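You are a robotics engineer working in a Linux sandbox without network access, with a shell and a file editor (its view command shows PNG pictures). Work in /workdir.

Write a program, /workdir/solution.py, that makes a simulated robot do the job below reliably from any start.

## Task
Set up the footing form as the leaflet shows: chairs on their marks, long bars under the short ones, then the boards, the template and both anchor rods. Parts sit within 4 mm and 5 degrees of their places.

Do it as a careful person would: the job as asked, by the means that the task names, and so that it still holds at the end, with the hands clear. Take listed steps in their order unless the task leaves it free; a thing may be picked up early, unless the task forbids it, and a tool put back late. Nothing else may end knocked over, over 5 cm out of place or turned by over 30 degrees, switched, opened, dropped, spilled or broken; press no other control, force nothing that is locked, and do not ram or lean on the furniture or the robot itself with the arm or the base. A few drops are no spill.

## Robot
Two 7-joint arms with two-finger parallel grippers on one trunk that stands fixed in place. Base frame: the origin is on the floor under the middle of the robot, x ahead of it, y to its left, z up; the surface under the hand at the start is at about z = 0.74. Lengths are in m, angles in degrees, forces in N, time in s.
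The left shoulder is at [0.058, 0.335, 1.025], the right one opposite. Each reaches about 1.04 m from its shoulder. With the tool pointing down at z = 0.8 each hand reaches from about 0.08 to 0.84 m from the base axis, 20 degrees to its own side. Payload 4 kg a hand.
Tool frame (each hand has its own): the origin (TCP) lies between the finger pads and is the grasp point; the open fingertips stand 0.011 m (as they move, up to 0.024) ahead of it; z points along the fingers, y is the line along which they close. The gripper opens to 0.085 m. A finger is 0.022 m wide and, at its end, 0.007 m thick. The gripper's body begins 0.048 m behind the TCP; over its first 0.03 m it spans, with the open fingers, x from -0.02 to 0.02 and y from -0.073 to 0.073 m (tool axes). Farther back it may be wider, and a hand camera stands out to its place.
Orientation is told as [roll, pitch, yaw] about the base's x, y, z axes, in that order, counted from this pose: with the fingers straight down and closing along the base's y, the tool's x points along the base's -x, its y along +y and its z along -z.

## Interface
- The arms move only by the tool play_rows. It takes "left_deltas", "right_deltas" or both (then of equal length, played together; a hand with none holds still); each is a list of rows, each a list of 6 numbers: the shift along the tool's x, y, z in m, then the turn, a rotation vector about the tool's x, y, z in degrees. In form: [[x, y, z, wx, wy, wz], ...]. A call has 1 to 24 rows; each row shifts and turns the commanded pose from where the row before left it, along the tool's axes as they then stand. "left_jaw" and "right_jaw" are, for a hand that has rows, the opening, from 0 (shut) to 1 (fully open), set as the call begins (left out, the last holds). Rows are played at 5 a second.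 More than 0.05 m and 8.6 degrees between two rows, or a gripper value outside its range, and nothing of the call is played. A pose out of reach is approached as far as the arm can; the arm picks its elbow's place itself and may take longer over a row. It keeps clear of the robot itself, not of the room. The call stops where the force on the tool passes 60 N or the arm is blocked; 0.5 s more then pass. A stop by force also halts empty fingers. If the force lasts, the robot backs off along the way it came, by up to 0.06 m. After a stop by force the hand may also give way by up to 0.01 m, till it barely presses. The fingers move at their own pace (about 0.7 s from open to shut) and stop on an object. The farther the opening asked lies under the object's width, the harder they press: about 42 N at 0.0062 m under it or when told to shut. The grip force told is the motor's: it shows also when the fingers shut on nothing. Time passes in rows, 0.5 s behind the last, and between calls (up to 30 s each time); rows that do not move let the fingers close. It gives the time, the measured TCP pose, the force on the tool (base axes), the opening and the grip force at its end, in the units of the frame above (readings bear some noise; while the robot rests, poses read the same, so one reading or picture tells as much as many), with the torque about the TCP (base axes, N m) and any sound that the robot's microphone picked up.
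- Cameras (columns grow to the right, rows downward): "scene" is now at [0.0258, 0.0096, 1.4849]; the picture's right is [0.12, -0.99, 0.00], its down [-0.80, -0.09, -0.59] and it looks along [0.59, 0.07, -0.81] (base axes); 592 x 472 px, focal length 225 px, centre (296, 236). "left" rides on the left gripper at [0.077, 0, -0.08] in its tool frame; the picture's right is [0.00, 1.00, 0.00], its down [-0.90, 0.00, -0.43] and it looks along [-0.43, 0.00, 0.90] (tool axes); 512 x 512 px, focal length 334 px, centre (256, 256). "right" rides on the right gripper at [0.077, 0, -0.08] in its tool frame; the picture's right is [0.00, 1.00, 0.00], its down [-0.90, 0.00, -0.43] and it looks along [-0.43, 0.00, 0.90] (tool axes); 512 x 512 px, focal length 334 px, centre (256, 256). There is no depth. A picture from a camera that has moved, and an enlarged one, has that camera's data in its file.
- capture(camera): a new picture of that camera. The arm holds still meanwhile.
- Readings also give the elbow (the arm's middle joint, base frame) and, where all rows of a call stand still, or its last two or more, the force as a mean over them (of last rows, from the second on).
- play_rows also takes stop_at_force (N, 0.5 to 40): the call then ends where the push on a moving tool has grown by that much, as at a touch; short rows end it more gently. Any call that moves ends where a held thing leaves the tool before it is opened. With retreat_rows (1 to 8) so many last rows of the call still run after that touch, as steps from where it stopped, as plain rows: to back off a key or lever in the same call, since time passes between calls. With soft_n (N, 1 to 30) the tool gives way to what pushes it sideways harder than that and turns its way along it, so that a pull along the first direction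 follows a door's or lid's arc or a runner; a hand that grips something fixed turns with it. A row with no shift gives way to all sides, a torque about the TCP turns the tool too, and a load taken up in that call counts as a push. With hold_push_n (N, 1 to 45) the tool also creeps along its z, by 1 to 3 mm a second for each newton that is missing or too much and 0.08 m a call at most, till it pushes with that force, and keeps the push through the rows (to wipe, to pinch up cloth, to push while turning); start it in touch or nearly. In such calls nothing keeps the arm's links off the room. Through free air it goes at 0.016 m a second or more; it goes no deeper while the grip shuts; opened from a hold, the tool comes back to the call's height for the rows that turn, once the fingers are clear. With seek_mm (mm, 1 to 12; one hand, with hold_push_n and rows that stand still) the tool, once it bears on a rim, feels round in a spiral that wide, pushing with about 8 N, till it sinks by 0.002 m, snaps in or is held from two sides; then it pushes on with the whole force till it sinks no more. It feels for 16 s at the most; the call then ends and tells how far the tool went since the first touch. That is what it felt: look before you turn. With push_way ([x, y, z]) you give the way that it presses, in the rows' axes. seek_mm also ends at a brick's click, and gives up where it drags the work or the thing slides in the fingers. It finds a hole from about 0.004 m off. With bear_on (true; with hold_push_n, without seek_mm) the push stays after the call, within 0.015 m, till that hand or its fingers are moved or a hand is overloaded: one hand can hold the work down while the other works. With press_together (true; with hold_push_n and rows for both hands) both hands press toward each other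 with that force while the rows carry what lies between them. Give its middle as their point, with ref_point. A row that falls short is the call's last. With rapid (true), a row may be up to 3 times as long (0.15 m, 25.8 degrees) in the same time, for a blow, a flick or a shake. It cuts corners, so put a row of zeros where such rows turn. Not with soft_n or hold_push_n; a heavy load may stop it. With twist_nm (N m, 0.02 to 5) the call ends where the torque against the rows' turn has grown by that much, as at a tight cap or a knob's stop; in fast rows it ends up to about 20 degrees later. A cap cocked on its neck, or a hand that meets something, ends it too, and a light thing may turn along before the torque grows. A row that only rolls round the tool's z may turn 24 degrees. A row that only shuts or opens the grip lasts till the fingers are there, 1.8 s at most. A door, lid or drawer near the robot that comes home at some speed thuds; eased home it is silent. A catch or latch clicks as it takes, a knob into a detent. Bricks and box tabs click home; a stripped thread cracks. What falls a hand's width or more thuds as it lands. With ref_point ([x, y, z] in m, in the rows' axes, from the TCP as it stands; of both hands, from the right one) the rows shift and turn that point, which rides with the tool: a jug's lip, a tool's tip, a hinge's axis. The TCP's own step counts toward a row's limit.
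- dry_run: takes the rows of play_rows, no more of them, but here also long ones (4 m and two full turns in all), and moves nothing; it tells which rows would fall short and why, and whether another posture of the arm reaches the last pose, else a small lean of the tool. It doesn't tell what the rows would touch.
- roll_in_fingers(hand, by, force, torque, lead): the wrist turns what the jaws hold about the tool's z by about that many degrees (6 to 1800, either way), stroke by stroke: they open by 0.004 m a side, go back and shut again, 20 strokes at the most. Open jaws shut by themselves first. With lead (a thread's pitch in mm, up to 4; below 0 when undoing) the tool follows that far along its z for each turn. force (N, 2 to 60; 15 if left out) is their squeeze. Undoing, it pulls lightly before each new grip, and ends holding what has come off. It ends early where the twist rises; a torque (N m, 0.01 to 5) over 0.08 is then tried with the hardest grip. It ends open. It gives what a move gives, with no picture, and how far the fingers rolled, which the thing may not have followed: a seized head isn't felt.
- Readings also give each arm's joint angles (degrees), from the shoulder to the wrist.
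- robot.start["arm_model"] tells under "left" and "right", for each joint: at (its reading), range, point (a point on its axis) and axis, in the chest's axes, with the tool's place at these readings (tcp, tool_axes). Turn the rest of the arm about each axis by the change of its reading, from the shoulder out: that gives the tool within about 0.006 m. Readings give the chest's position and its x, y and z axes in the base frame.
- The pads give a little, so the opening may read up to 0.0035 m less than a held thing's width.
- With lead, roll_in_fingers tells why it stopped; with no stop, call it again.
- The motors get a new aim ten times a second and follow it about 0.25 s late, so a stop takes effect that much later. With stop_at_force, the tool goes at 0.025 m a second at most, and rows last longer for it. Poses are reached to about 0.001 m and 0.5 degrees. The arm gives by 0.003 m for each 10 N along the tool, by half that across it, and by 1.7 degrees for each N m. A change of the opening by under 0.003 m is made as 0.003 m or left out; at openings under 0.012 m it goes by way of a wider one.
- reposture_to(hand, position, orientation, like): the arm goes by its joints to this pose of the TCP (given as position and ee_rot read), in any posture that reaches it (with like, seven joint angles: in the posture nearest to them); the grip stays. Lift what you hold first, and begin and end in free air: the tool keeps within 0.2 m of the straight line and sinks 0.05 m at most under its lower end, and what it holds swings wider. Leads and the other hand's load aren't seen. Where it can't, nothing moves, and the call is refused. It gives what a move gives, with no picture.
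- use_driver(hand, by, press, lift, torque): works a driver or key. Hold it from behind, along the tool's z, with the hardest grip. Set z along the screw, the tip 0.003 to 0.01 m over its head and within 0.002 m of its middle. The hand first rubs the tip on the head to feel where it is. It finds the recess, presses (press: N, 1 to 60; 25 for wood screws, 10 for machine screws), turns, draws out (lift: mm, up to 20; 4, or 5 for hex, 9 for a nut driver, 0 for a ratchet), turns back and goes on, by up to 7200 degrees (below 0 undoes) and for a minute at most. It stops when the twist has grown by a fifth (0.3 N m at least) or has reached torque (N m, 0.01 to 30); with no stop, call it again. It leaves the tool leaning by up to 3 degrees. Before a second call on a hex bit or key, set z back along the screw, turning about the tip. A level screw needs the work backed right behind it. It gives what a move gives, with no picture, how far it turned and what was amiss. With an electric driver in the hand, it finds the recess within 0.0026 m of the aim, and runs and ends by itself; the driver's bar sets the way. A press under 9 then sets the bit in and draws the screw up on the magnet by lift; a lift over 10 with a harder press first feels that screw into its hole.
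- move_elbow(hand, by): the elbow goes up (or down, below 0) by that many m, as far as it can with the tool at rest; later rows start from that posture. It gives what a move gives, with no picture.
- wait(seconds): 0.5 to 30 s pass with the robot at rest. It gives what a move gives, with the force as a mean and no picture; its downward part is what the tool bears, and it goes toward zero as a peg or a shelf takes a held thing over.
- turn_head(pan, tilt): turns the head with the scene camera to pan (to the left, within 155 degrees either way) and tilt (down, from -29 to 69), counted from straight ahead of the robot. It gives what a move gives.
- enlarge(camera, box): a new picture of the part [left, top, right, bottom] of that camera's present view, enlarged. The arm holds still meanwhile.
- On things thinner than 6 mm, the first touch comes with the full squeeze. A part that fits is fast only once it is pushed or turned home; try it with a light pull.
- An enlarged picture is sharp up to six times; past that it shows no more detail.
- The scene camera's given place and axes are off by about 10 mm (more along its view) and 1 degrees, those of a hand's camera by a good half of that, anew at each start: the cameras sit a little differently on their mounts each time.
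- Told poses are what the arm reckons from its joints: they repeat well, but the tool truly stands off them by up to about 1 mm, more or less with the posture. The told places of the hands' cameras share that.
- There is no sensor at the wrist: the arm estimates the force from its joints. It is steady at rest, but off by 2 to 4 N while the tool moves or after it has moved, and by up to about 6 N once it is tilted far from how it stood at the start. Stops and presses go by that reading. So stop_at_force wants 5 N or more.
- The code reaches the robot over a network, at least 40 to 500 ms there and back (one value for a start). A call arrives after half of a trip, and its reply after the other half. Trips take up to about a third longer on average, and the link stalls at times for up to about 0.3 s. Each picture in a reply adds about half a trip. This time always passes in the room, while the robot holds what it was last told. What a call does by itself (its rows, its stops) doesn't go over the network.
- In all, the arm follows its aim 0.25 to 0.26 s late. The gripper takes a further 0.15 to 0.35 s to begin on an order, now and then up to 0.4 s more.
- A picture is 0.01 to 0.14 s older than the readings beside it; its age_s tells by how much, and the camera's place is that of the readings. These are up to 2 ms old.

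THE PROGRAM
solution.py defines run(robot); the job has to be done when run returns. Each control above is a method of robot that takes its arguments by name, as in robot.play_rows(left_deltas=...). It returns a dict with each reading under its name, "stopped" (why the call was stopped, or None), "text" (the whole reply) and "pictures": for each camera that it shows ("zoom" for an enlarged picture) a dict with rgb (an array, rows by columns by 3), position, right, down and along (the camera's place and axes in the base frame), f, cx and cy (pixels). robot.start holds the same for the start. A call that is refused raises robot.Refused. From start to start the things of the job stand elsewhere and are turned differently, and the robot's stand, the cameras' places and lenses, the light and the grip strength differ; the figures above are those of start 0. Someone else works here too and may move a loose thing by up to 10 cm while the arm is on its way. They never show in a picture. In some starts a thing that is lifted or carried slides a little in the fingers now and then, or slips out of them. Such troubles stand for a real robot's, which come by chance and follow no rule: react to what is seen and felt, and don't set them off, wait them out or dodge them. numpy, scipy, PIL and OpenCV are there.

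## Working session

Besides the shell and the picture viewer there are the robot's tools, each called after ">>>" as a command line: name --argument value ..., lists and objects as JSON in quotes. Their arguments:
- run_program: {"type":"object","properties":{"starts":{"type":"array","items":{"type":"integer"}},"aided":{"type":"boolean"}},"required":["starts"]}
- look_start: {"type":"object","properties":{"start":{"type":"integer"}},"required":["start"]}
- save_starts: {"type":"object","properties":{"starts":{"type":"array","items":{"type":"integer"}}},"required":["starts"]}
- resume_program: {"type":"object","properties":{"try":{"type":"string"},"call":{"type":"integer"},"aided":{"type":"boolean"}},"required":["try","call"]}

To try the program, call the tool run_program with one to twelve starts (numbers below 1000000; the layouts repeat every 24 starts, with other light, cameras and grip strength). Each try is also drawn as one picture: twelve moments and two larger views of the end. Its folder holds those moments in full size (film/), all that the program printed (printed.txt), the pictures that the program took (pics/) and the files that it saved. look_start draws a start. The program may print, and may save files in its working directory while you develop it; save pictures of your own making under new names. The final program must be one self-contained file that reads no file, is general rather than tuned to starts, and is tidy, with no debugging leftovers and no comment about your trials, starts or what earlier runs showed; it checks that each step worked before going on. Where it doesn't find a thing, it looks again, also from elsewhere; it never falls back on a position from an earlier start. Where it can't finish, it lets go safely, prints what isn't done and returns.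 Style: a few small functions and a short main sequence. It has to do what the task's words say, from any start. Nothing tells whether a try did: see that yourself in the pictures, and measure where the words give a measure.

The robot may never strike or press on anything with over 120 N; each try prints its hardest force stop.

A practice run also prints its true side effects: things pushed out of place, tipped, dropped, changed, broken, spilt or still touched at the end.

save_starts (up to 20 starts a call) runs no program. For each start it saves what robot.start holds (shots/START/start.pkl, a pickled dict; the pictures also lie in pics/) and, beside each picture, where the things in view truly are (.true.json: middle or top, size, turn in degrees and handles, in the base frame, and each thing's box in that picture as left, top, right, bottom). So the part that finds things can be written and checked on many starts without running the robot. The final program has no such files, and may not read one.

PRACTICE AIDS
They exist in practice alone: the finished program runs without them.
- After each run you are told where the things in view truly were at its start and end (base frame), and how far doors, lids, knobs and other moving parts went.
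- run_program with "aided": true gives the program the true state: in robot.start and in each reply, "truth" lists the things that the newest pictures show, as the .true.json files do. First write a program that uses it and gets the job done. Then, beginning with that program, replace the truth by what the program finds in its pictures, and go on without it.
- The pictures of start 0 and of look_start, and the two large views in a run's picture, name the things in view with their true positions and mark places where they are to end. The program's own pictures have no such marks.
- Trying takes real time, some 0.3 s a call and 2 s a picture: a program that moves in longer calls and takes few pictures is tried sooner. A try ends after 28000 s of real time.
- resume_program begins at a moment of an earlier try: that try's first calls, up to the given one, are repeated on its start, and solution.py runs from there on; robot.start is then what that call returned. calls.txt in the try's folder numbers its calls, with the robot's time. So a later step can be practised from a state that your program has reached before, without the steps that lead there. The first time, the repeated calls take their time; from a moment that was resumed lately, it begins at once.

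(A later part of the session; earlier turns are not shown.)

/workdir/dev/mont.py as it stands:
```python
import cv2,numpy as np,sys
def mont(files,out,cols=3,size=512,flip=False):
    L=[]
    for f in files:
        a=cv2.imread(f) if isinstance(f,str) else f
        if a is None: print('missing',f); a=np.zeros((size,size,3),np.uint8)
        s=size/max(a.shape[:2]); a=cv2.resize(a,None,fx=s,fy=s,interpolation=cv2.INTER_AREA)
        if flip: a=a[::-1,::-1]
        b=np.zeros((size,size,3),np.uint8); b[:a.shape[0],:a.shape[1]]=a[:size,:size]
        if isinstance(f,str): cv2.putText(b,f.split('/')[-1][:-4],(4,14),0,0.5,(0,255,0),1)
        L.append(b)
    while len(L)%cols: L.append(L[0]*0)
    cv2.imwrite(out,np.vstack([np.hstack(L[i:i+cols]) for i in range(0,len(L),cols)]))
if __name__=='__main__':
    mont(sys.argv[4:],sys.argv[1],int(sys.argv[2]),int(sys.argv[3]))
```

```bash
cd /workdir; cat dev/common.py dev/tail.py dev/build.sh dev/load.py; ls runs; nproc
```

```text
NAMES={'bar chair':'chair','long rebar':'long bar','short rebar':'short bar','short form board':'short board','long form board':'long board','anchor template':'template','anchor rod':'rod','footing leaflet':'leaflet'}
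def err(t,T):
    c=t.middle; m=[x for x in T if NAMES.get(x['name'],x['name'])==t.kind]
    if not m: return f'{t.kind} {np.round(c,3)} y{yaw_of(t.pose)/DEG:.0f} s{t.share:.2f}'
    x=min(m,key=lambda x:norm(c-x['centre'])); per=90 if t.kind=='chair' else 180
    dy=(yaw_of(t.pose)/DEG-x['yaw']-(90 if t.kind=='rod' else 0)+per/2)%per-per/2
    return f"{t.kind} {np.round((c-x['centre'])*1000,1)} dy{dy:.1f} s{t.share:.2f}/{t.count}"
def overlay(v,things,s=2,others=()):
    im=cv2.resize(v.rgb[...,::-1].astype(np.uint8),None,fx=s,fy=s,interpolation=cv2.INTER_CUBIC)
    for t in things:
        sm=t.shape.samples(apply(inv(t.pose),v.eye))
        if not len(sm): continue
        P=apply(t.pose,sm[:,:3]); P=P[v.sees(P,[*things,*others])]
        for p in v.project(P): cv2.circle(im,tuple((((p+.5)*s-.5)*16).astype(int)),6*min(s,5),(0,255,0),-1,cv2.LINE_AA,4)
    return im
def pack(v): return dict(rgb=v.rgb.astype(np.uint8),f=v.focal,cx=v.centre[0]+.5,cy=v.centre[1]+.5,pose=v.pose,tint=v.tint,blockers=[(b.kind,b.pose,b.shape.boxes,b.shape.cylinders) for b in v.blockers])
def show_plan(p):
    def st(s):
        h,l=heading_and_lean(s.tool); return f"c{s.cost:.1f} lean{norm(l)/DEG:.0f} tw{p.arm.twist(s.tool)/DEG:.0f} L{norm(p.arm.span(s.tool)):.3f} o{s.opening*1000:.0f}"
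    return f"{p.arm.name[0]} {p.cost:.1f} g{np.round(p.grip.tool[[0,2],3]*1000)} [{st(p.pick)}] [{st(p.place)}]"

# ---- dev instrumentation
import pickle, time, traceback
LOG=open('log.txt','w'); TRUTH={}; CELL=[]; NPIC=[0]; PICS=True; NCALL=[0]
def log(*a):
    print(f"[{CELL[0].reply.get('time',0):.0f}s c{NCALL[0]}]" if CELL else '',*a,file=LOG,flush=True)
def save(tag,views,things,others=()):
    if not PICS: return
    ims=[cv2.resize(im,(int(im.shape[1]*640/im.shape[0]),640),interpolation=cv2.INTER_AREA) for im in (overlay(v,things,2,others) for v in views)]
    NPIC[0]+=1; cv2.imwrite(f'o{NPIC[0]:03d}_{tag}.jpg',np.hstack(ims))
def hook(owner,name,after=None,before=None):
    f=owner[name] if isinstance(owner,dict) else getattr(owner,name)
    def g(*a,**k):
        if before: before(*a,**k)
        try: r=f(*a,**k)
        except Setback as e:
            if not getattr(e,'told',0):
                log('SETBACK in',name,e,[terr(x) for x in FITS[:1]+FITS[-1:]],f'#{NPIC[0]+1}'); e.told=1
                if LAST and FITS: save('setback',LAST,FITS[:1])
            raise
        if after: after(r,*a,**k)
        return r
    if isinstance(owner,dict): owner[name]=g
    else: setattr(owner,name,g)
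G=globals(); LAST=[]; FITS=[]
def terr(t): return err(t,TRUTH['now']) if TRUTH.get('now') else f'{t.kind} {np.round(t.middle,4)} s{t.share:.2f}/{t.count}'
hook(G,'refine',lambda r,thing,views,*a,**k:(LAST.__setitem__(slice(None),views),FITS.append(r)))
REM=[]; pk=lambda L:[(t.kind,t.pose) for t in L]
def packed(views):
    d=[pack(v) for v in views]
    for x in d: x['rgb']=cv2.imencode('.png',x['rgb'])[1]
    return d
def after_rem(r,part,views,others,anchors,pivot,*a):
    REM.append(r)
    if len(REM)==1 and PICS: pickle.dump((packed(views),pk([part]),pk(others),pk(anchors),pivot,TRUTH.get('now')),open(f'm{NPIC[0]+1:03d}.pkl','wb'))
hook(G,'remeasure',after_rem)
def clear(*a): FITS.clear(); REM.clear()
hook(G,'choose_plan',lambda r,c,part,goals,arms:len(arms)==1 and log(' plan',part.kind,part.at.round(3),show_plan(r)))
RE=[]; hook(G,'recheck',None,lambda t,f,n:RE.insert(0 if n else len(RE),f))
hook(G,'look_closely',lambda r,c,arm,part:RE and (save('look',LAST,c.loose(),c.things()),log('  look',terr(RE[0]),' '.join(f'{f.share*100:.0f}/{f.count}' for f in RE[1:]),f'#{NPIC[0]}')),lambda *a:(clear(),RE.clear()))
def after_track(r,c,arm):
    r=REM[0]; d=arm.load.pose@inv(HELD[0]); save('track',LAST,[r,c.base,*c.placed()],c.things())
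    log('  track',terr(r),'fits',len(FITS),'inhand',np.round((d@frame((0,0,.015)))[:3,3]*1000-(0,0,15),1),np.round(turn_of(d)/DEG,1),'open',arm.read('opening'),f'#{NPIC[0]}')
hook(G,'track',after_track,clear)
hook(G,'inspect',lambda r,c,arm,part,exp:(save('inspect',LAST,[part,c.base,*c.placed()],c.things()),log('  inspect',terr(REM[0]),'off',np.round((inv(exp)@part.pose)[:3,3]*1000,1),np.round(turn_of(inv(exp)@part.pose)/DEG,1),'others',' '.join(f'{f.share*100:.0f}' for f in REM[1:]),f'#{NPIC[0]}')),clear)
def dump(c):
    idx=lambda t:next((i for i,p in enumerate(c.parts) if p is t),None)
    pickle.dump(dict(start=START,head=c.head,tint=c.tint,wide=packed([c.wide])[0],fix=pk(c.fixtures),parts=pk(c.parts),slots=[idx(s.part) for s in c.slots],bench=c.bench,setbacks=c.setbacks,
        arms=[(a.offset,a.camera,a.tint,a.aim) for a in c.arms],reply={k:v for k,v in c.reply.items() if k!='pictures'}),open(f's{NCALL[0]}.pkl','wb'))
hook(Cell,'check_base',lambda r,c,v:FITS and FITS[-1].share<.8 and log('   base',terr(FITS[-1])))
hook(G,'fill',lambda r,c,slot:slot.part or log('not filled',slot.kind),lambda c,slot:(dump(c),log('FILL',slot.kind,slot.pose[:3,3].round(3))))
hook(G,'set_aside',None,lambda c,part,*a:log('ASIDE',part.kind))
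hook(G,'let_go',None,lambda c,arm,o:log('  let go at',np.round((arm.pose@arm.load.pose)[:3,3],4),'F',arm.read('force')))
hook(G,'lower',lambda r,c,arm,goal,f:r or log('  NOT DOWN',np.round((arm.pose-tool_for(arm,goal))[:3,3]*1000,1),arm.read('force')))
HELD=[0]
for n in ('insert','lay_down','approach','build','look_round','empty_hand'): hook(G,n)
hook(G,'pick_up',lambda r,c,part,plan:HELD.__setitem__(0,plan.arm.load.pose))
def after_play(r,arm,rows,aim,**k):
    rep=arm.cell.reply
    if not r: log('   play failed',arm.name,str(rep['stopped'])[:150],np.round(gap(aim,arm.told()),4),arm.read('joint angles'),arm.read('force'))
    snd=[l[:150] for l in rep['text'].split('\n') if 'sound' in l or 'thud' in l or 'heard' in l]
    if snd: log('   SOUND',snd)
hook(Arm,'play',after_play)
hook(Arm,'can_follow',lambda r,arm,goals:r or log('   dry run refuses',arm.name))
hook(Cell,'__init__',lambda r,c,robot:CELL.append(c))
def before_stock(c,views):
    T=list(TRUTH.get('all',{}).values())
    pickle.dump((packed(views),T,START,c.base.pose,pk(c.fixtures),pk(c.parts),c.setbacks),open(f'data{c.setbacks}.pkl','wb'))
hook(Cell,'take_stock',lambda r,c,views:log('stock',len(c.parts),len(c.fixtures),[k for k in PARTS if c.missing(k)],' '.join(f'{t.share*100:.0f}' for t in c.parts)),before_stock)
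hook(Cell,'overview',None,lambda c:TRUTH.pop('all',0))
_run=run
def resume(robot,path):
    global START
    d=pickle.load(open(path,'rb')); START=d['start']; real=robot
    class R:
        start=START
        def __getattr__(s,n): return getattr(real,n)
    mk=lambda L:[Thing(k,p) for k,p in L]
    init=Cell.__init__
    def new(c,robot):
        init(c,robot); c.reply=d['reply']; c.head,c.tint,c.bench,c.setbacks=d['head'],d['tint'],d['bench'],d['setbacks']
        w=d['wide']; w['rgb']=cv2.imdecode(w['rgb'],1); c.wide=View(w,w['pose']); c.fixtures,c.parts=mk(d['fix']),mk(d['parts']); c.base=c.fixtures[0]
        c.slots=form_slots(c.base.pose)
        for s,i in zip(c.slots,d['slots']): s.part=None if i is None else c.parts[i]
        for a,x in zip(c.arms,d['arms']): a.offset,a.camera,a.tint,a.aim=x
    Cell.__init__=new
    saved=G['look_round']
    def once(c): G['look_round']=saved
    G['look_round']=once
    NCALL[0]=int(path.split('/s')[-1][:-4])
    return R()
def run(robot):
    global START
    START={k:v for k,v in robot.start.items() if k!='pictures'}
    def seen(r,**k):
        NCALL[0]+=1
        if 'pictures' in r and r['pictures'] and r.get('truth'):
            TRUTH['now']=TRUTH.get('last',[])+r['truth']; TRUTH['last']=r['truth']
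            for t in r['truth']: TRUTH.setdefault('all',{})[(t['name'],round(t['centre'][0],2),round(t['centre'][1],2))]=t
    for n in ('capture','enlarge','play_rows','dry_run','reposture_to','turn_head'): hook(robot,n,seen)
    if RESUME: robot=resume(robot,RESUME)
    t0=time.time()
    try: _run(robot)
    except Exception as e:
        log(traceback.format_exc()); print('EXC',repr(e))
    c=CELL[0]; m=f'filled {sum(bool(s.part) for s in c.slots)} setbacks {c.setbacks} real {time.time()-t0:.0f}s cpu {time.process_time():.0f}s'; print(m); log(m)
RESUME=None
#!/bin/sh
cd /workdir && cat src/*.py "$@" > solution.py && python3 -m pyflakes solution.py 2>/dev/null; python3 -c "import ast;ast.parse(open('/workdir/solution.py').read())"
import pickle,sys,glob,time
sys.path.insert(0,'/workdir/dev')
from mont import mont
for f in sorted(glob.glob('/workdir/src/*.py')): exec(compile(open(f).read(),f,'exec'))
exec(open('/workdir/dev/common.py').read())
def unpack(d):
    bl=[]
    if d['rgb'].ndim<3: d['rgb']=cv2.imdecode(d['rgb'],1)
    for k,p,b,cy in d['blockers']:
        sh=Shape(); sh.boxes=b; sh.cylinders=[x[:3] for x in cy]; bl.append(Thing(k,p,sh))
    return View(d,d['pose'],bl,d['tint'])
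def load(path):
    import os
    if os.path.isdir(path): path+='/data.pkl' if os.path.exists(path+'/data.pkl') else '/data0.pkl'
    V,T,S,B,*more=pickle.load(open(path,'rb'))
    c=Cell(type('R',(),{'start':S})()); c.base=Thing('casting board',B); c.slots=form_slots(B)
    if more:
        c.fixtures,c.parts=[[Thing(k,p) for k,p in L] for L in more[:2]]; c.setbacks=more[2]
        for slot in c.slots: slot.part=next((p for p in c.parts if slot.holds(p)),None)
    return c,[unpack(d) for d in V],T
def loadm(path):
    d,part,others,anchors,pivot,T=pickle.load(open(path,'rb'))
    mk=lambda L:[Thing(k,p) for k,p in L]
    return [unpack(x) for x in d],mk(part)[0],mk(others),mk(anchors),pivot,T
def stock(n):
    S,F,P,B=pickle.load(open(f'/workdir/stock/{n}.pkl','rb')); c=Cell(type('R',(),{'start':S})())
    c.fixtures,c.parts=[[Thing(k,p) for k,p in L] for L in (F,P)]; c.base=c.fixtures[0]; c.slots=form_slots(c.base.pose); c.bench=B
    return c
002_start1
004_start0
005_start0
006_start0
007_start0
008_start10
008_start13
008_start14
008_start3
008_start6
008_start9
009_start24
009_start38
010_start24
011_start24
011_start30
012_start24
012_start25
013_start50
013_start51
013_start52
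013_start53
013_start55
013_start56
013_start57
013_start58
013_start59
013_start60
014_start61
014_start63
014_start64
014_start65
014_start66
014_start67
014_start68
014_start69
014_start70
014_start71
015_start75
015_start82
015_start86
015_start94
2
```

```bash
cd /workdir; cut -c1-190 runs/015_start94/log.txt
```

```text
[137s c88] stock 15 4 [] 91 91 92 94 94 92 94 94 92 99 92 94 90 89 90
[137s c88] FILL chair [ 0.723 -0.004  0.752]
[172s c92]   look chair [0.9 0.  0. ] dy-0.3 s0.95/120 98/77 100/13 84/22 93/131 #1
[172s c93]  plan chair [ 0.802 -0.215  0.74 ] r 0.1 g[-4. 46.] [c0.0 lean25 tw-32 L0.637 o45] [c0.0 lean25 tw-32 L0.627 o45]
[189s c105]   track chair [1.3 0.6 0.3] dy-0.5 s0.91/205 fits 1 inhand [ 0.5 -0.1  0.5] [-0.1  0.5  0.1] open 0.0268 #2
[193s c107]   let go at [ 0.723  -0.0042  0.7522] F [ 1.4 -1.6  3.7]
[202s c115]   inspect chair [ 1.2 -0.2  0. ] dy0.1 s0.98/329 off [-0.5  0.2  0. ] [0. 0. 0.] others  #3
[202s c115] FILL chair [0.723 0.096 0.752]
[208s c119]   look chair [-0.4 -0.6  0. ] dy-0.4 s0.93/111 67/110 90/136 84/135 #4
[208s c120]  plan chair [ 0.593 -0.459  0.74 ] r 0.5 g[-4. 46.] [c0.1 lean35 tw47 L0.407 o45] [c0.0 lean35 tw-42 L0.647 o45]
[226s c132]   track chair [-0.5  0.1  0.5] dy0.2 s0.79/77 fits 2 inhand [ 0.2 -1.   0.1] [-0.1 -0.4 -0.1] open 0.0268 #5
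[230s c134]   let go at [0.7226 0.0956 0.7521] F [ 0.9 -1.7  1.2]
[240s c142]   inspect chair [-0.4  0.3  0. ] dy1.2 s0.92/282 off [-0.2  0.4  0. ] [-0.  -0.   0.6] others 93 #6
[240s c142] FILL chair [ 0.573 -0.005  0.752]
[246s c146]   look chair [-0.  -0.1  0. ] dy0.9 s0.94/128 74/55 99/43 #7
[246s c147]  plan chair [ 0.513 -0.431  0.74 ] r 0.1 g[-2. 46.] [c0.0 lean15 tw-44 L0.406 o45] [c0.0 lean15 tw-37 L0.549 o45]
[262s c159]   track chair [ 0.9 -0.8 -0.1] dy-0.9 s0.85/203 fits 1 inhand [0.6 0.5 0.1] [0.  0.5 0. ] open 0.0268 #8
[265s c161]   let go at [ 0.5733 -0.0042  0.7524] F [ 0.5 -1.2  5.9]
[274s c169]   inspect chair [ 1.  -1.1  0. ] dy0.6 s0.93/309 off [-0.1  0.3  0. ] [0.  0.  0.3] others 82 84 #9
[274s c169] FILL chair [0.573 0.095 0.752]
[282s c173]   look chair [-0.4  0.2  0. ] dy0.3 s0.94/111 0/0 91/23 0/0 #10
[282s c174]  plan chair [ 0.844 -0.435  0.74 ] r 0.6 g[-4. 46.] [c0.2 lean35 tw55 L0.674 o45] [c0.1 lean35 tw-52 L0.544 o45]
[289s c178]   look chair [-0.5 -0.5  0. ] dy1.0 s0.89/110 100/20 100/7 92/104 #11
[289s c179]  plan chair [ 0.843 -0.436  0.74 ] r 0.6 g[-4. 46.] [c0.2 lean35 tw-56 L0.674 o45] [c0.1 lean35 tw-52 L0.544 o45]
[295s c182]   look chair [-0.6  0.1  0. ] dy0.1 s0.96/112 0/0 100/22 0/0 #12
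[295s c183]  plan chair [ 0.843 -0.435  0.74 ] r 0.6 g[-4. 46.] [c0.2 lean35 tw55 L0.673 o45] [c0.1 lean35 tw-52 L0.544 o45]
[300s c185]   look chair [-0.2 -0.1  0. ] dy0.9 s0.88/111 100/20 100/8 91/103 #13
[300s c186]  plan chair [ 0.844 -0.435  0.74 ] r 0.7 g[-4. 46.] [c0.3 lean35 tw-56 L0.675 o45] [c0.1 lean35 tw-52 L0.544 o45]
[321s c198]   track chair [-0.5 -0.5  1.9] dy0.2 s0.79/81 fits 2 inhand [ 0.6  0.5 -1.2] [-0.  0.  0.] open 0.0268 #14
[324s c200]   let go at [0.5734 0.0952 0.7536] F [-1.1 -1.7  4.6]
[333s c207]   inspect chair [ 0.4 -1.   0. ] dy0.5 s0.91/279 off [ 0.1 -0.2  0. ] [0.  0.  0.2] others 77 78 94 #15
[333s c207] FILL long bar [ 0.648 -0.005  0.788]
[340s c211]   look long bar [ 0.9 -0.6  0.4] dy0.3 s0.98/116 100/36 92/223 96/92 100/87 57/59 100/22 0/0 #16
[340s c212]  plan long bar [ 0.577 -0.258  0.759] r 0.0 g[-4. 17.] [c0.0 lean14 tw-13 L0.448 o31] [c0.0 lean15 tw-33 L0.609 o31]
[355s c224]   track long bar [-0.3  0.3  1.4] dy0.2 s0.88/146 fits 1 inhand [-2.2  1.3  1.1] [ 0.1  0.3 -0.4] open 0.0128 #17
[358s c227]   track long bar [-0.3 -0.6 -1.3] dy0.1 s0.87/154 fits 1 inhand [-1.6  0.4  0.7] [ 0.1  0.2 -0.3] open 0.0128 #18
[362s c229]   let go at [ 0.6485 -0.0039  0.7876] F [ 0.8 -1.6  0.8]
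[371s c237]   inspect long bar [ 0.6 -0.5  0. ] dy0.2 s0.89/232 off [ 0.2 -0.1 -0. ] [-0.   0.   0.1] others 94 78 90 88 #19
[371s c237] FILL long bar [0.648 0.095 0.788]
[378s c241]   look long bar [ 0.9 -0.1  0.7] dy0.3 s0.97/116 100/21 82/185 57/47 50/92 0/0 #20
[378s c242]  plan long bar [ 0.581 -0.174  0.76 ] r 2.1 g[-1. 22.] [c0.9 lean18 tw-18 L0.456 o25] [c0.2 lean15 tw-40 L0.671 o31]
[392s c253]   track long bar [-2.  -0.4  1.4] dy0.6 s0.92/126 fits 2 inhand [-3.8  1.4  1. ] [-0.1  0.2 -0.3] open 0.0124 #21
[394s c256]   track long bar [ 0.  -0.1 -0.2] dy0.2 s0.82/140 fits 14 inhand [-0.8 -0.5  0.5] [ 0.2  0.8 -0.5] open 0.0124 #22
[398s c259]   track long bar [ 0.2  0.4 -0.3] dy0.2 s0.88/140 fits 1 inhand [-1.1 -0.6  0.5] [ 0.2  0.7 -0.5] open 0.0124 #23
[402s c261]   let go at [0.6481 0.0961 0.7878] F [ 0.  -1.4  1.6]
[410s c268]   inspect long bar [-0.2 -0.4  0. ] dy0.3 s0.82/223 off [-0.1  0.1 -0. ] [-0. -0. -0.] others 89 90 92 84 92 #24
[410s c268] FILL short bar [0.723 0.046 0.801]
[410s c269]    dry run refuses left
[410s c270]    dry run refuses left
[410s c271]    dry run refuses left
[410s c272]    dry run refuses left
[410s c273]    dry run refuses left
[410s c273] SETBACK in choose_plan there is no way to move the short bar ['casting board [ 0.5 -0.5 -1.2] dy0.1 s0.98/848', 'long bar [ 0.5 -0.4  0. ] dy0.1 s0.92/221'] #25
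[485s c327] stock 15 4 [] 91 91 92 94 94 99 90 89 90 0 0 0 0 0 0
[485s c327] FILL short bar [0.723 0.046 0.801]
[496s c331]   look short bar [-0.7 -1.1  0.3] dy0.1 s0.97/92 90/135 93/69 #26
[496s c332]  plan short bar [ 0.437 -0.169  0.746] l 2.0 g[-6. 22.] [c0.1 lean35 tw-51 L0.497 o31] [c0.6 lean35 tw-81 L0.674 o31]
[511s c344]   track short bar [0.4 0.8 2. ] dy0.4 s0.75/128 fits 2 inhand [-2.   0.4  0.3] [ 0.2  0.  -0.3] open 0.0128 #27
[513s c347]   track short bar [ 0.7 -0.2  0. ] dy0.3 s0.77/124 fits 2 inhand [-1.7 -0.8 -0.9] [ 0.3  0.2 -0.4] open 0.0128 #28
[517s c349]   let go at [0.7226 0.0452 0.8008] F [ 1.6 -1.6 -2. ]
[528s c357]   inspect short bar [-0.1 -0.2 -0.3] dy-0.1 s0.82/179 off [-0.3  0.4 -0. ] [ 0. -0.  0.] others 94 84 77 81 89 86 #29
[528s c357] FILL short bar [0.573 0.045 0.801]
[543s c364]   look short bar [-0.3 -0.1 -0.1] dy0.4 s0.98/92 100/41 81/198 94/122 0/0 #30
[543s c365]  plan short bar [ 0.574 -0.3    0.759] r 2.5 g[-1. 22.] [c1.4 lean18 tw-13 L0.451 o25] [c0.1 lean15 tw60 L0.603 o31]
[560s c377]   track short bar [ 0.5 -0.9 -0.2] dy-0.2 s0.96/140 fits 1 inhand [-0.1  0.8 -0.7] [-0.   0.1  0. ] open 0.0124 #31
[564s c379]   let go at [0.574  0.0461 0.8008] F [-0.6 -1.   3. ]
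[574s c387]   inspect short bar [ 0.5 -1.1 -0.3] dy-0.1 s0.88/176 off [ 0.3 -0.  -0. ] [0. 0. 0.] others 74 85 95 90 92 85 84 #32
[574s c387] FILL short board [0.785 0.046 0.752]
[574s c387] ASIDE rod
[589s c391]   look rod [-0.7  0.2  0.1] dy-1.0 s0.93/144 100/111 93/111 #33
[589s c392]  plan rod [ 0.779 -0.308  0.756] r 28.0 g[ 2. 36.] [c10.2 lean7 tw-2 L0.724 o21] [c9.7 lean7 tw-11 L0.545 o21]
[607s c404]   look bar rest [ 0.584 -0.247  0.751] y81 s0.84 100/9 #34
[610s c405]   let go at [ 0.5725 -0.4811  0.7561] F [0.2 0.4 3.2]
[614s c408] not filled short board
[614s c408] FILL short board [0.785 0.046 0.752]
[625s c415]   look short board [ 0.7 -0.2  0.3] dy0.2 s0.92/175 81/220 81/220 90/270 #35
[625s c416]  plan short board [0.653 0.327 0.74 ] l 15.2 g[-59.  95.] [c7.1 lean45 tw4 L0.317 o27] [c3.5 lean45 tw-89 L0.726 o37]
[643s c428]   track short board [ 0.6  0.6 -1.9] dy0.1 s0.90/402 fits 2 inhand [-4.4  0.6  2.5] [-0.3 -0.2 -0.3] open 0.0188 #36
[646s c431]   track short board [ 1.   0.9 -1.7] dy-0.0 s0.92/386 fits 2 inhand [-1.8 -0.2 -0.6] [0.2 0.2 0.2] open 0.0188 #37
[648s c434]   track short board [ 0.6  0.9 -1.6] dy-0.0 s0.92/384 fits 1 inhand [-1.6 -0.  -0.2] [0.3 0.2 0.2] open 0.0188 #38
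[652s c438]   let go at [0.7859 0.0453 0.7512] F [ 0.9 -1.4 -0.9]
[662s c445]   inspect short board [-0.5  0.5  0.4] dy0.4 s0.85/497 off [-0.   0.1 -0. ] [ 0.  -0.   0.2] others 91 81 85 95 89 72 72 46 #39
[662s c445] FILL short board [0.512 0.045 0.752]
[669s c449]   look short board [ 0.1 -0.2  0.3] dy0.3 s0.85/164 92/165 #40
[669s c450]  plan short board [0.605 0.272 0.74 ] l 0.2 g[-3. 87.] [c0.0 lean15 tw5 L0.478 o37] [c0.2 lean15 tw-65 L0.510 o37]
[687s c462]   track short board [ 0.7 -1.  -1.3] dy0.4 s0.85/395 fits 1 inhand [ 0.5 -1.1  1.1] [ 0.1  0.2 -0. ] open 0.0188 #41
[690s c465]   track short board [ 1.6 -1.1 -1.6] dy0.1 s0.87/391 fits 1 inhand [ 0.6 -1.7  1.3] [ 0.2  0.2 -0. ] open 0.0188 #42
[695s c469]   let go at [0.5123 0.0457 0.7508] F [ 2.7 -1.4 -1. ]
[706s c477]   inspect short board [ 0.4 -1.2  0.4] dy0.2 s0.92/458 off [-0.2  0.1 -0. ] [0.  0.  0.1] others 96 82 82 79 93 77 52 72 100 #43
[706s c477] FILL long board [ 0.648 -0.066  0.752]
[710s c481]   look long board [0.8 0.3 0. ] dy0.1 s0.90/118 83/250 #44
[710s c482]  plan long board [0.652 0.376 0.74 ] l 0.0 g[-3. 87.] [c0.0 lean15 tw-7 L0.521 o37] [c0.0 lean15 tw39 L0.656 o37]
[727s c493]   track long board [ 0.1 -0.2  0.1] dy0.2 s0.82/273 fits 1 inhand [-0.1 -0.6  0.2] [-0.4 -0.1 -0.3] open 0.0188 #45
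[739s c497]    play failed left stopped in row 5 (left hand): the force on the tool changed by as much as was asked; the commanded pose now lies on the row's line, as far along as th [0.0352
[747s c499]    play failed left stopped in row 8 (left hand): the force on the tool changed by as much as was asked; the commanded pose now lies on the row's line, as far along as th [0.0208
[747s c499]   NOT DOWN [-3.5 -0.5 19. ] [-0.8 -0.4 -0.6]
[750s c502]   track long board [-1.4 -0.3 -2.5] dy0.4 s0.83/268 fits 2 inhand [-3.8  0.   0.3] [ 0.3  6.9 -0.4] open 0.0192 #46
[752s c505]   track long board [-2.4 -0.4 -2.6] dy-0.1 s0.91/283 fits 1 inhand [-3.7 -0.7  0.4] [ 0.3  6.8 -0.4] open 0.0192 #47
[763s c509]    play failed left stopped in row 4 (left hand): the force on the tool changed by as much as was asked; the commanded pose now lies on the row's line, as far along as th [0.0368
[772s c511]    play failed left None [0.0124 0.0085] [ 31.1  62.2 -15.5  41.1  20.   71.4 -42.8] [-5.9 -0.8 16.2]
[772s c511]   NOT DOWN [ 2.4  0.  10.7] [-5.9 -0.8 16.2]
[774s c512]    play failed left None [0.0144 0.0142] [ 32.   60.7 -15.5  31.3  18.8  83.1 -39.4] [ 0.6 -0.3 -2.9]
[774s c514]   track long board [  1.3  -0.6 -10.9] dy0.1 s0.74/283 fits 2 inhand [-4.1 -0.1 -0. ] [0.  7.2 0.1] open 0.0188 #48
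[776s c517]   track long board [-2.  -0.7 -4.9] dy0.2 s0.88/272 fits 2 inhand [-10.3  -0.1  -7.7] [ 0.5 14.7 -0.1] open 0.0188 #49
[778s c520]   track long board [-1.4 -0.4 -4.9] dy0.0 s0.83/289 fits 1 inhand [-9.4 -0.1 -8.4] [ 0.5 14.4  0. ] open 0.0188 #50
[782s c522]    play failed left stopped in row 5 (left hand): the force on the tool changed by as much as was asked; the commanded pose now lies on the row's line, as far along as th [0.0409
[783s c523]    play failed left stopped in row 3 (left hand): the force on the tool changed by as much as was asked; the commanded pose now lies on the row's line, as far along as th [0.0703
[784s c524]    play failed left None [0.0091 0.0041] [ 33.2  73.4 -15.5   2.1  15.7 103.7 -33.6] [ 0.3 -0.8 -1.3]
[789s c525]    play failed left stopped in row 22 (left hand): the force on the tool changed by as much as was asked; the commanded pose now lies on the row's line, as far along as t [0.022 
[789s c525]   NOT DOWN [-2.5  1.7 37.9] [-0.1 -1.7 -0.7]
[791s c526] SETBACK in insert the long board does not go down ['long board [-1.4 -0.4 -4.9] dy0.0 s0.83/289', 'long board [-1.4 -0.4 -4.9] dy0.0 s0.83/289'] #51
[798s c530]   let go at [0.6517 0.3766 0.7384] F [ 0.7 -1.3 -1.1]
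[875s c587] stock 15 4 [] 91 94 89 0 0 0 0 0 0 0 0 0 0 91 86
[875s c587] FILL short board [0.785 0.046 0.752]
[889s c591]   look short board [-0.3  0.2  0.4] dy0.3 s0.93/137  #52
[889s c592]  plan short board [0.775 0.048 0.752] l 7.2 g[-31.  86.] [c2.3 lean45 tw-86 L0.711 o37] [c3.5 lean45 tw-87 L0.727 o37]
[902s c603]   track short board [ 0.7  0.3 -0.6] dy0.2 s0.90/397 fits 1 inhand [-1.  -0.4  0.3] [0.1 0.3 0.1] open 0.0188 #53
[908s c607]   let go at [0.7844 0.0465 0.7511] F [ 1.8  0.  -3.2]
[918s c615]   inspect short board [-0.8  0.3  0.4] dy0.6 s0.87/500 off [ 0.7  1.5 -0.1] [0.  0.  0.5] others 90 83 83 93 90 71 67 56 #54
[918s c615] FILL short board [0.512 0.045 0.752]
[934s c622]   look short board [-0.1  0.1  0.3] dy0.2 s0.89/226 100/27 #55
[934s c623]  plan short board [0.518 0.053 0.752] r 0.2 g[-3. 87.] [c0.1 lean15 tw57 L0.563 o37] [c0.1 lean15 tw57 L0.554 o37]
[947s c634]   track short board [ 0.4 -0.7 -0.6] dy0.1 s0.86/396 fits 1 inhand [-0.7 -0.9 -0.1] [-0.9 -0.1 -0.2] open 0.0188 #56
[952s c638]   let go at [0.5114 0.0451 0.7519] F [-0.2 -1.3  4.6]
[962s c646]   inspect short board [-0.1 -0.6  0.4] dy0.1 s0.92/495 off [ 0.   0.4 -0. ] [0. 0. 0.] others 85 91 84 80 82 83 81 74 100 #57
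[962s c646] FILL long board [ 0.648 -0.066  0.752]
[974s c653]   look long board [-0.2 -0.3 -0. ] dy0.3 s0.93/118 87/236 #58
[974s c654]  plan long board [0.654 0.376 0.74 ] l 0.7 g[-28.  87.] [c0.0 lean15 tw-7 L0.499 o37] [c0.0 lean15 tw40 L0.636 o37]
[989s c665]   track long board [-0.5 -0.2 -0.5] dy0.5 s0.87/246 fits 1 inhand [-0.  -0.5  0.2] [-0.6 -0.1 -0.4] open 0.0188 #59
[1002s c669]   let go at [ 0.6488 -0.0658  0.7528] F [ 0.6 -2.  -2.7]
[1011s c677]   inspect long board [0.6 0.2 0.1] dy0.0 s0.93/424 off [ 0.3 -0.2  0. ] [-0.  -0.  -0.1] others 90 80 84 68 90 66 52 72 76 90 #60
[1011s c677] FILL long board [0.648 0.157 0.752]
[1017s c681]   look long board [ 0.1 -0.7 -0.1] dy-0.3 s0.91/116 100/124 #61
[1017s c682]  plan long board [0.643 0.433 0.74 ] l 0.1 g[-4. 87.] [c0.0 lean25 tw-19 L0.470 o37] [c0.0 lean25 tw22 L0.496 o37]
[1032s c694]   track long board [ 0.1 -0.6 -0.7] dy0.3 s0.75/275 fits 2 inhand [ 0.5 -0.4  0.8] [ 0.1  0.4 -0.2] open 0.0188 #62
[1035s c697]   track long board [ 1.5 -0.4 -2.2] dy0.1 s0.79/276 fits 2 inhand [ 0.8 -0.4  1.8] [ 0.1  0.4 -0.1] open 0.0188 #63
[1047s c701]    play failed left stopped in row 7 (left hand): the force on the tool changed by as much as was asked; the commanded pose now lies on the row's line, as far along as th [0.031
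[1055s c703]   let go at [0.6478 0.1566 0.751 ] F [ 5.8 -0.7 -0.5]
[1065s c711]   inspect long board [-0.2 -0.7  0.1] dy0.3 s0.94/388 off [-0.2 -0.1 -0. ] [ 0.  -0.   0.1] others 83 79 70 79 69 70 56 55 85 93 80 #64
[1065s c711] FILL template [0.648 0.045 0.841]
[1070s c715]   look template [ 0.3 -0.3 -0. ] dy0.4 s1.00/212  #65
[1070s c716]  plan template [0.625 0.595 0.74 ] l 0.0 g[-3. 28.] [c0.0 lean15 tw-18 L0.544 o56] [c0.0 lean15 tw30 L0.599 o56]
[1088s c728]   track template [ 0.1 -0.2 -0.2] dy0.6 s0.93/272 fits 1 inhand [ 0.5 -0.  -0.2] [ 0.4  0.2 -0.2] open 0.038 #66
[1092s c730]   let go at [0.6475 0.0453 0.8409] F [ 1.  -2.1  2.4]
[1100s c738]   inspect template [-1.   0.3  0. ] dy0.2 s0.94/485 off [-0.4 -0.  -0. ] [0. 0. 0.] others 90 84 83 78 89 76 48 47 84 85 93 81 #67
[1100s c738] FILL rod [0.683 0.045 0.86 ]
[1116s c745]   look rod [-1.  -0.1  0.1] dy-0.3 s0.89/134 100/47 72/171 92/131 #68
[1116s c746]  plan rod [ 0.574 -0.48   0.756] r 3.1 g[42.  9.] [c1.6 lean41 tw110 L0.566 o31] [c1.4 lean42 tw-98 L0.676 o31]
[1136s c758]   track rod [-0.3  0.   0.4] dy-20.0 s0.91/233 fits 1 inhand [-1.5  0.2  0.9] [-0.2  0.4  0.2] open 0.0124 #69
[1145s c761]   let go at [0.6844 0.0461 0.8597] F [-1.7  1.   8.1]
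[1156s c768]   inspect rod [-0.3 -0.5 -0.6] dy-27.0 s0.93/147 off [-0.   0.  -0.5] [-0. -0. -0.] others 94 89 74 80 77 67 47 51 86 91 89 95 98 #70
[1156s c768] FILL rod [0.613 0.045 0.86 ]
[1166s c772]   look rod [-0.2 -0.5  0.1] dy-1.6 s0.86/133 100/76 60/75 #71
[1166s c773]  plan rod [ 0.702 -0.455  0.756] r 4.4 g[41. 11.] [c3.2 lean36 tw120 L0.675 o31] [c0.8 lean48 tw-86 L0.652 o31]
[1188s c786]   track rod [-0.3 -0.3  0. ] dy51.6 s0.89/239 fits 1 inhand [-1.   1.5  0.9] [ 0.3  0.3 -0.3] open 0.0124 #72
[1190s c789]   track rod [-0.9 -0.   0.1] dy27.6 s0.86/238 fits 1 inhand [-1.1  1.8  0.9] [ 0.3  0.5 -0.4] open 0.0124 #73
[1199s c792]   let go at [0.6113 0.0469 0.8598] F [-1.2  0.7  7.1]
[1211s c800] SETBACK in recheck the short bar is not where it should be ['casting board [ 0.1 -0.3 -1.1] dy0.1 s0.99/327', 'short bar [ 1.4 -1.1 -0.1] dy-0.2 s0.38/132'] #74
[1277s c853] stock 15 4 [] 0 0 0 0 0 0 0 0 0 0 0 0 0 0 0
[1282s c855] filled 15 setbacks 3 real 1436s cpu 124s
```

```bash
cd /workdir; ls runs/015_start94 | head -30; ls runs/015_start94/pics | wc -l; cat dev/mont.py; python3 dev/mont.py pics/m.png 1 1400 runs/015_start94/o045_*.jpg runs/015_start94/o046_*.jpg; sed -n 90,200p runs/015_start86/log.txt | cut -c1-170 | head -60
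```

```text
calls.txt
data0.pkl
data1.pkl
data2.pkl
data3.pkl
film
film.png
log.txt
m002.pkl
m003.pkl
m005.pkl
m006.pkl
m008.pkl
m009.pkl
m014.pkl
m015.pkl
m017.pkl
m018.pkl
m019.pkl
m021.pkl
m022.pkl
m023.pkl
m024.pkl
m027.pkl
m028.pkl
m029.pkl
m031.pkl
m032.pkl
m036.pkl
m037.pkl
400
import cv2,numpy as np,sys
def mont(files,out,cols=3,size=512,flip=False):
    L=[]
    for f in files:
        a=cv2.imread(f) if isinstance(f,str) else f
        if a is None: print('missing',f); a=np.zeros((size,size,3),np.uint8)
        s=size/max(a.shape[:2]); a=cv2.resize(a,None,fx=s,fy=s,interpolation=cv2.INTER_AREA)
        if flip: a=a[::-1,::-1]
        b=np.zeros((size,size,3),np.uint8); b[:a.shape[0],:a.shape[1]]=a[:size,:size]
        if isinstance(f,str): cv2.putText(b,f.split('/')[-1][:-4],(4,14),0,0.5,(0,255,0),1)
        L.append(b)
    while len(L)%cols: L.append(L[0]*0)
    cv2.imwrite(out,np.vstack([np.hstack(L[i:i+cols]) for i in range(0,len(L),cols)]))
if __name__=='__main__':
    mont(sys.argv[4:],sys.argv[1],int(sys.argv[2]),int(sys.argv[3]))
[993s c581]  plan long bar [ 0.691 -0.071  0.773] r 0.0 g[-4. 17.] [c0.0 lean14 tw-25 L0.620 o31] [c0.0 lean15 tw-26 L0.619 o31]
[1008s c592]   track long bar [-0.7  0.1 -2.2] dy0.6 s0.95/88 fits 2 inhand [ 4.4 -1.7  0.4] [ 0.1 -7.5 -0. ] open 0.0124 #41
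[1011s c595]   track long bar [ 0.5  0.7 -2.1] dy0.5 s0.82/88 fits 1 inhand [ 4.9 -2.   0.4] [ 0.  -7.4  0. ] open 0.0124 #42
[1017s c597]   let go at [ 0.6952 -0.0729  0.7863] F [ 1.7  1.  -1.3]
[1026s c604]   inspect long bar [-3.2  0.1 -3.2] dy0.7 s0.79/185 off [ -5.2  -0.4 -14.3] [0.  4.5 0.2] others 65 58 84 87 81 #43
[1026s c604] not filled long bar
[1026s c604] FILL long bar [ 0.695 -0.073  0.788]
[1032s c608]   look long bar [-2.6  0.8 -3.2] dy0.5 s0.63/94  #44
[1032s c609]  plan long bar [ 0.69  -0.072  0.774] r 0.0 g[-4. 17.] [c0.0 lean10 tw-25 L0.636 o31] [c0.0 lean15 tw-25 L0.618 o31]
[1048s c620]   track long bar [-3.3  0.1 -3.1] dy0.4 s0.81/90 fits 1 inhand [-1.  -0.6  0.2] [ 0.1 -0.4 -0.3] open 0.0124 #45
[1050s c623]   track long bar [-2.7  0.  -3.5] dy-0.1 s0.82/92 fits 1 inhand [-0.3 -0.2  0.1] [ 0.1 -0.6 -0.3] open 0.0124 #46
[1056s c625]   let go at [ 0.6954 -0.0728  0.7864] F [ 0.7  1.  -3. ]
[1065s c632] SETBACK in inspect the chair seems to have been pushed from its place ['casting board [-0.  -0.3 -1.2] dy-0.1 s0.99/872', 'long bar [ 0.  -0.3 -0.1] dy-0.1 s
[1141s c685] stock 15 4 [] 95 93 93 97 94 96 100 84 82 0 0 0 0 0 0
[1141s c685] FILL chair [ 0.62  -0.073  0.752]
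[1141s c685] ASIDE long bar
[1155s c689]   look long bar [ 0.2 -0.  -0.1] dy-0.2 s0.83/116 81/58 86/62 #48
[1155s c690]  plan long bar [0.696 0.028 0.788] l 2.0 g[-1. 22.] [c0.0 lean15 tw29 L0.639 o31] [c1.0 lean15 tw5 L0.592 o31]
[1174s c699]    play failed left stopped in row 3 (left hand): the held thing left the tool; the commanded pose is now the measured one [0.0008 0.0023] [-23.   53.7 -10.3
[1174s c699] SETBACK in lay_down the left arm did not get there ['chair [ 0.6 -0.   0.1] dy1.8 s0.81/58', 'long bar [ 1.7 -1.  -1.9] dy-0.1 s0.86/62'] #49
[1175s c700]    play failed left stopped in row 1 (left hand): the held thing left the tool; the commanded pose is now the measured one [0.2085 0.0039] [-23.2  51.1 -10.8
[1260s c755] stock 15 4 [] 95 93 93 97 94 96 100 84 82 0 0 0 0 0 87
[1260s c755] FILL chair [ 0.62  -0.073  0.752]
[1260s c755] ASIDE long bar
[1275s c759]   look long bar [ 0.1  0.7 -1. ] dy-0.1 s0.83/103 85/147 #50
[1275s c760]  plan long bar [ 0.7   -0.071  0.775] r 2.1 g[-3. 22.] [c0.0 lean15 tw-25 L0.626 o31] [c1.0 lean25 tw-30 L0.570 o31]
[1294s c770]   look bar rest [ 0.613 -0.335  0.751] y98 s0.00 0/0 0/6 #51
[1297s c771]   let go at [ 0.6999 -0.5805  0.746 ] F [-0.3  1.8 -1.5]
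[1302s c774] not filled chair
[1302s c774] FILL chair [ 0.62  -0.073  0.752]
[1310s c779]   look chair [ 0.9  0.2 -0.3] dy0.5 s0.90/142  #52
[1310s c780]  plan chair [ 0.615 -0.072  0.752] r 0.0 g[-2. 46.] [c0.0 lean15 tw-30 L0.552 o45] [c0.0 lean15 tw-29 L0.552 o45]
[1326s c790]   track chair [2.6 0.1 3.5] dy-0.3 s0.87/145 fits 2 inhand [-0.8 -1.2  8.7] [ 0.6  3.1 -0.6] open 0.0272 #53
[1329s c793]   track chair [2.5 0.2 3.5] dy-0.1 s0.88/144 fits 1 inhand [-1.3 -0.9  8.6] [ 0.6  3.  -0.7] open 0.0272 #54
[1333s c795]    play failed right stopped in row 4 (right hand): the force on the tool changed by as much as was asked; the commanded pose now lies on the row's line, as 
[1333s c795]   let go at [ 0.6203 -0.0721  0.7555] F [-1.   0.4  0.4]
[1342s c802]   inspect chair [1.4 0.7 0. ] dy-1.6 s0.90/297 off [-0.3 -0.2  0. ] [ 0.   0.  -0.7] others 67 65 91 #55
[1342s c802] FILL long bar [0.695 0.027 0.788]
[1357s c809]   look long bar [0.2 0.7 0.3] dy-0.4 s1.00/116 98/176 #56
[1357s c810]  plan long bar [0.7   0.54  0.746] l 1.1 g[-3. 22.] [c0.1 lean25 tw6 L0.539 o31] [c0.0 lean25 tw31 L0.591 o31]
[1376s c822]   track long bar [-1.   0.2  1.4] dy0.0 s0.92/143 fits 1 inhand [-2.8 -0.7  0.3] [ 0.2 -0.3 -0.3] open 0.0124 #57
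[1379s c825]   track long bar [ 4.2  0.2 -4. ] dy-0.1 s0.82/147 fits 2 inhand [2.9 0.5 4.8] [-0.   1.  -0.2] open 0.0124 #58
[1382s c828]   track long bar [ 5.2  0.4 -2.6] dy0.5 s0.76/147 fits 2 inhand [3.2 0.4 5. ] [-0.   1.5 -0.2] open 0.0124 #59
[1388s c830]   let go at [0.6965 0.0275 0.7862] F [ 1.3 -0.2 -1.1]
[1397s c837]   inspect long bar [-0.2  0.6  0. ] dy0.5 s0.88/232 off [-3.4  0.1 -0. ] [-0.  -0.  -0.2] others 91 59 90 71 #60
[1397s c837] not filled long bar
[1397s c837] FILL long bar [0.695 0.027 0.788]
[1403s c841]   look long bar [-0.8  0.9  0. ] dy0.3 s0.82/116  #61
[1403s c842]  plan long bar [0.691 0.028 0.788] l 0.0 g[-4. 17.] [c0.0 lean15 tw29 L0.632 o31] [c0.0 lean15 tw29 L0.636 o31]
[1418s c853]   track long bar [-0.9  0.1 -0.1] dy0.3 s0.90/145 fits 1 inhand [-0.1  0.5  0.1] [ 0.   0.  -0.1] open 0.0124 #62
[1424s c855]   let go at [0.6969 0.0275 0.7878] F [3.1 0.7 2.8]
[1436s c863]   inspect long bar [-0.5  0.6  0. ] dy0.2 s0.87/229 off [ 2.3  0.2 -0. ] [ 0.   0.  -0.5] others 90 58 93 66 #63
[1436s c863] FILL long bar [ 0.695 -0.073  0.788]
[1449s c870]   look long bar [1.4 0.1 0.3] dy-0.2 s1.00/116 0/0 89/39 0/0 #64
[1449s c871]  plan long bar [ 0.7   -0.581  0.746] r 1.1 g[-3. 22.] [c0.0 lean25 tw-30 L0.571 o31] [c0.0 lean25 tw-27 L0.572 o31]
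[1470s c883]   track long bar [-0.4  0.4 -0. ] dy0.0 s0.98/86 fits 1 inhand [-0.8 -0.8  0.1] [ 0.  -0.1  0. ] open 0.0124 #65
[1475s c885]   let go at [ 0.6959 -0.0734  0.7875] F [ 0.7  1.5 -1.3]
[1486s c893]   inspect long bar [-5.8  0.5 -3.1] dy0.4 s0.77/182 off [ -5.8  -0.4 -15.2] [-0.   1.3  0.4] others 82 58 85 82 85 #66
[1486s c893] not filled long bar
[1486s c893] FILL long bar [ 0.695 -0.073  0.788]
```

```bash
cd /workdir; python3 -c "
import cv2,numpy as np,glob
a=[cv2.imread(glob.glob(f'runs/015_start94/o0{n}_*.jpg')[0]) for n in (45,46)]
w=max(x.shape[1] for x in a)
cv2.imwrite('pics/m.png',np.vstack([np.pad(x,((0,0),(0,w-x.shape[1]),(0,0))) for x in a]))"
```

```text
(no output)
```

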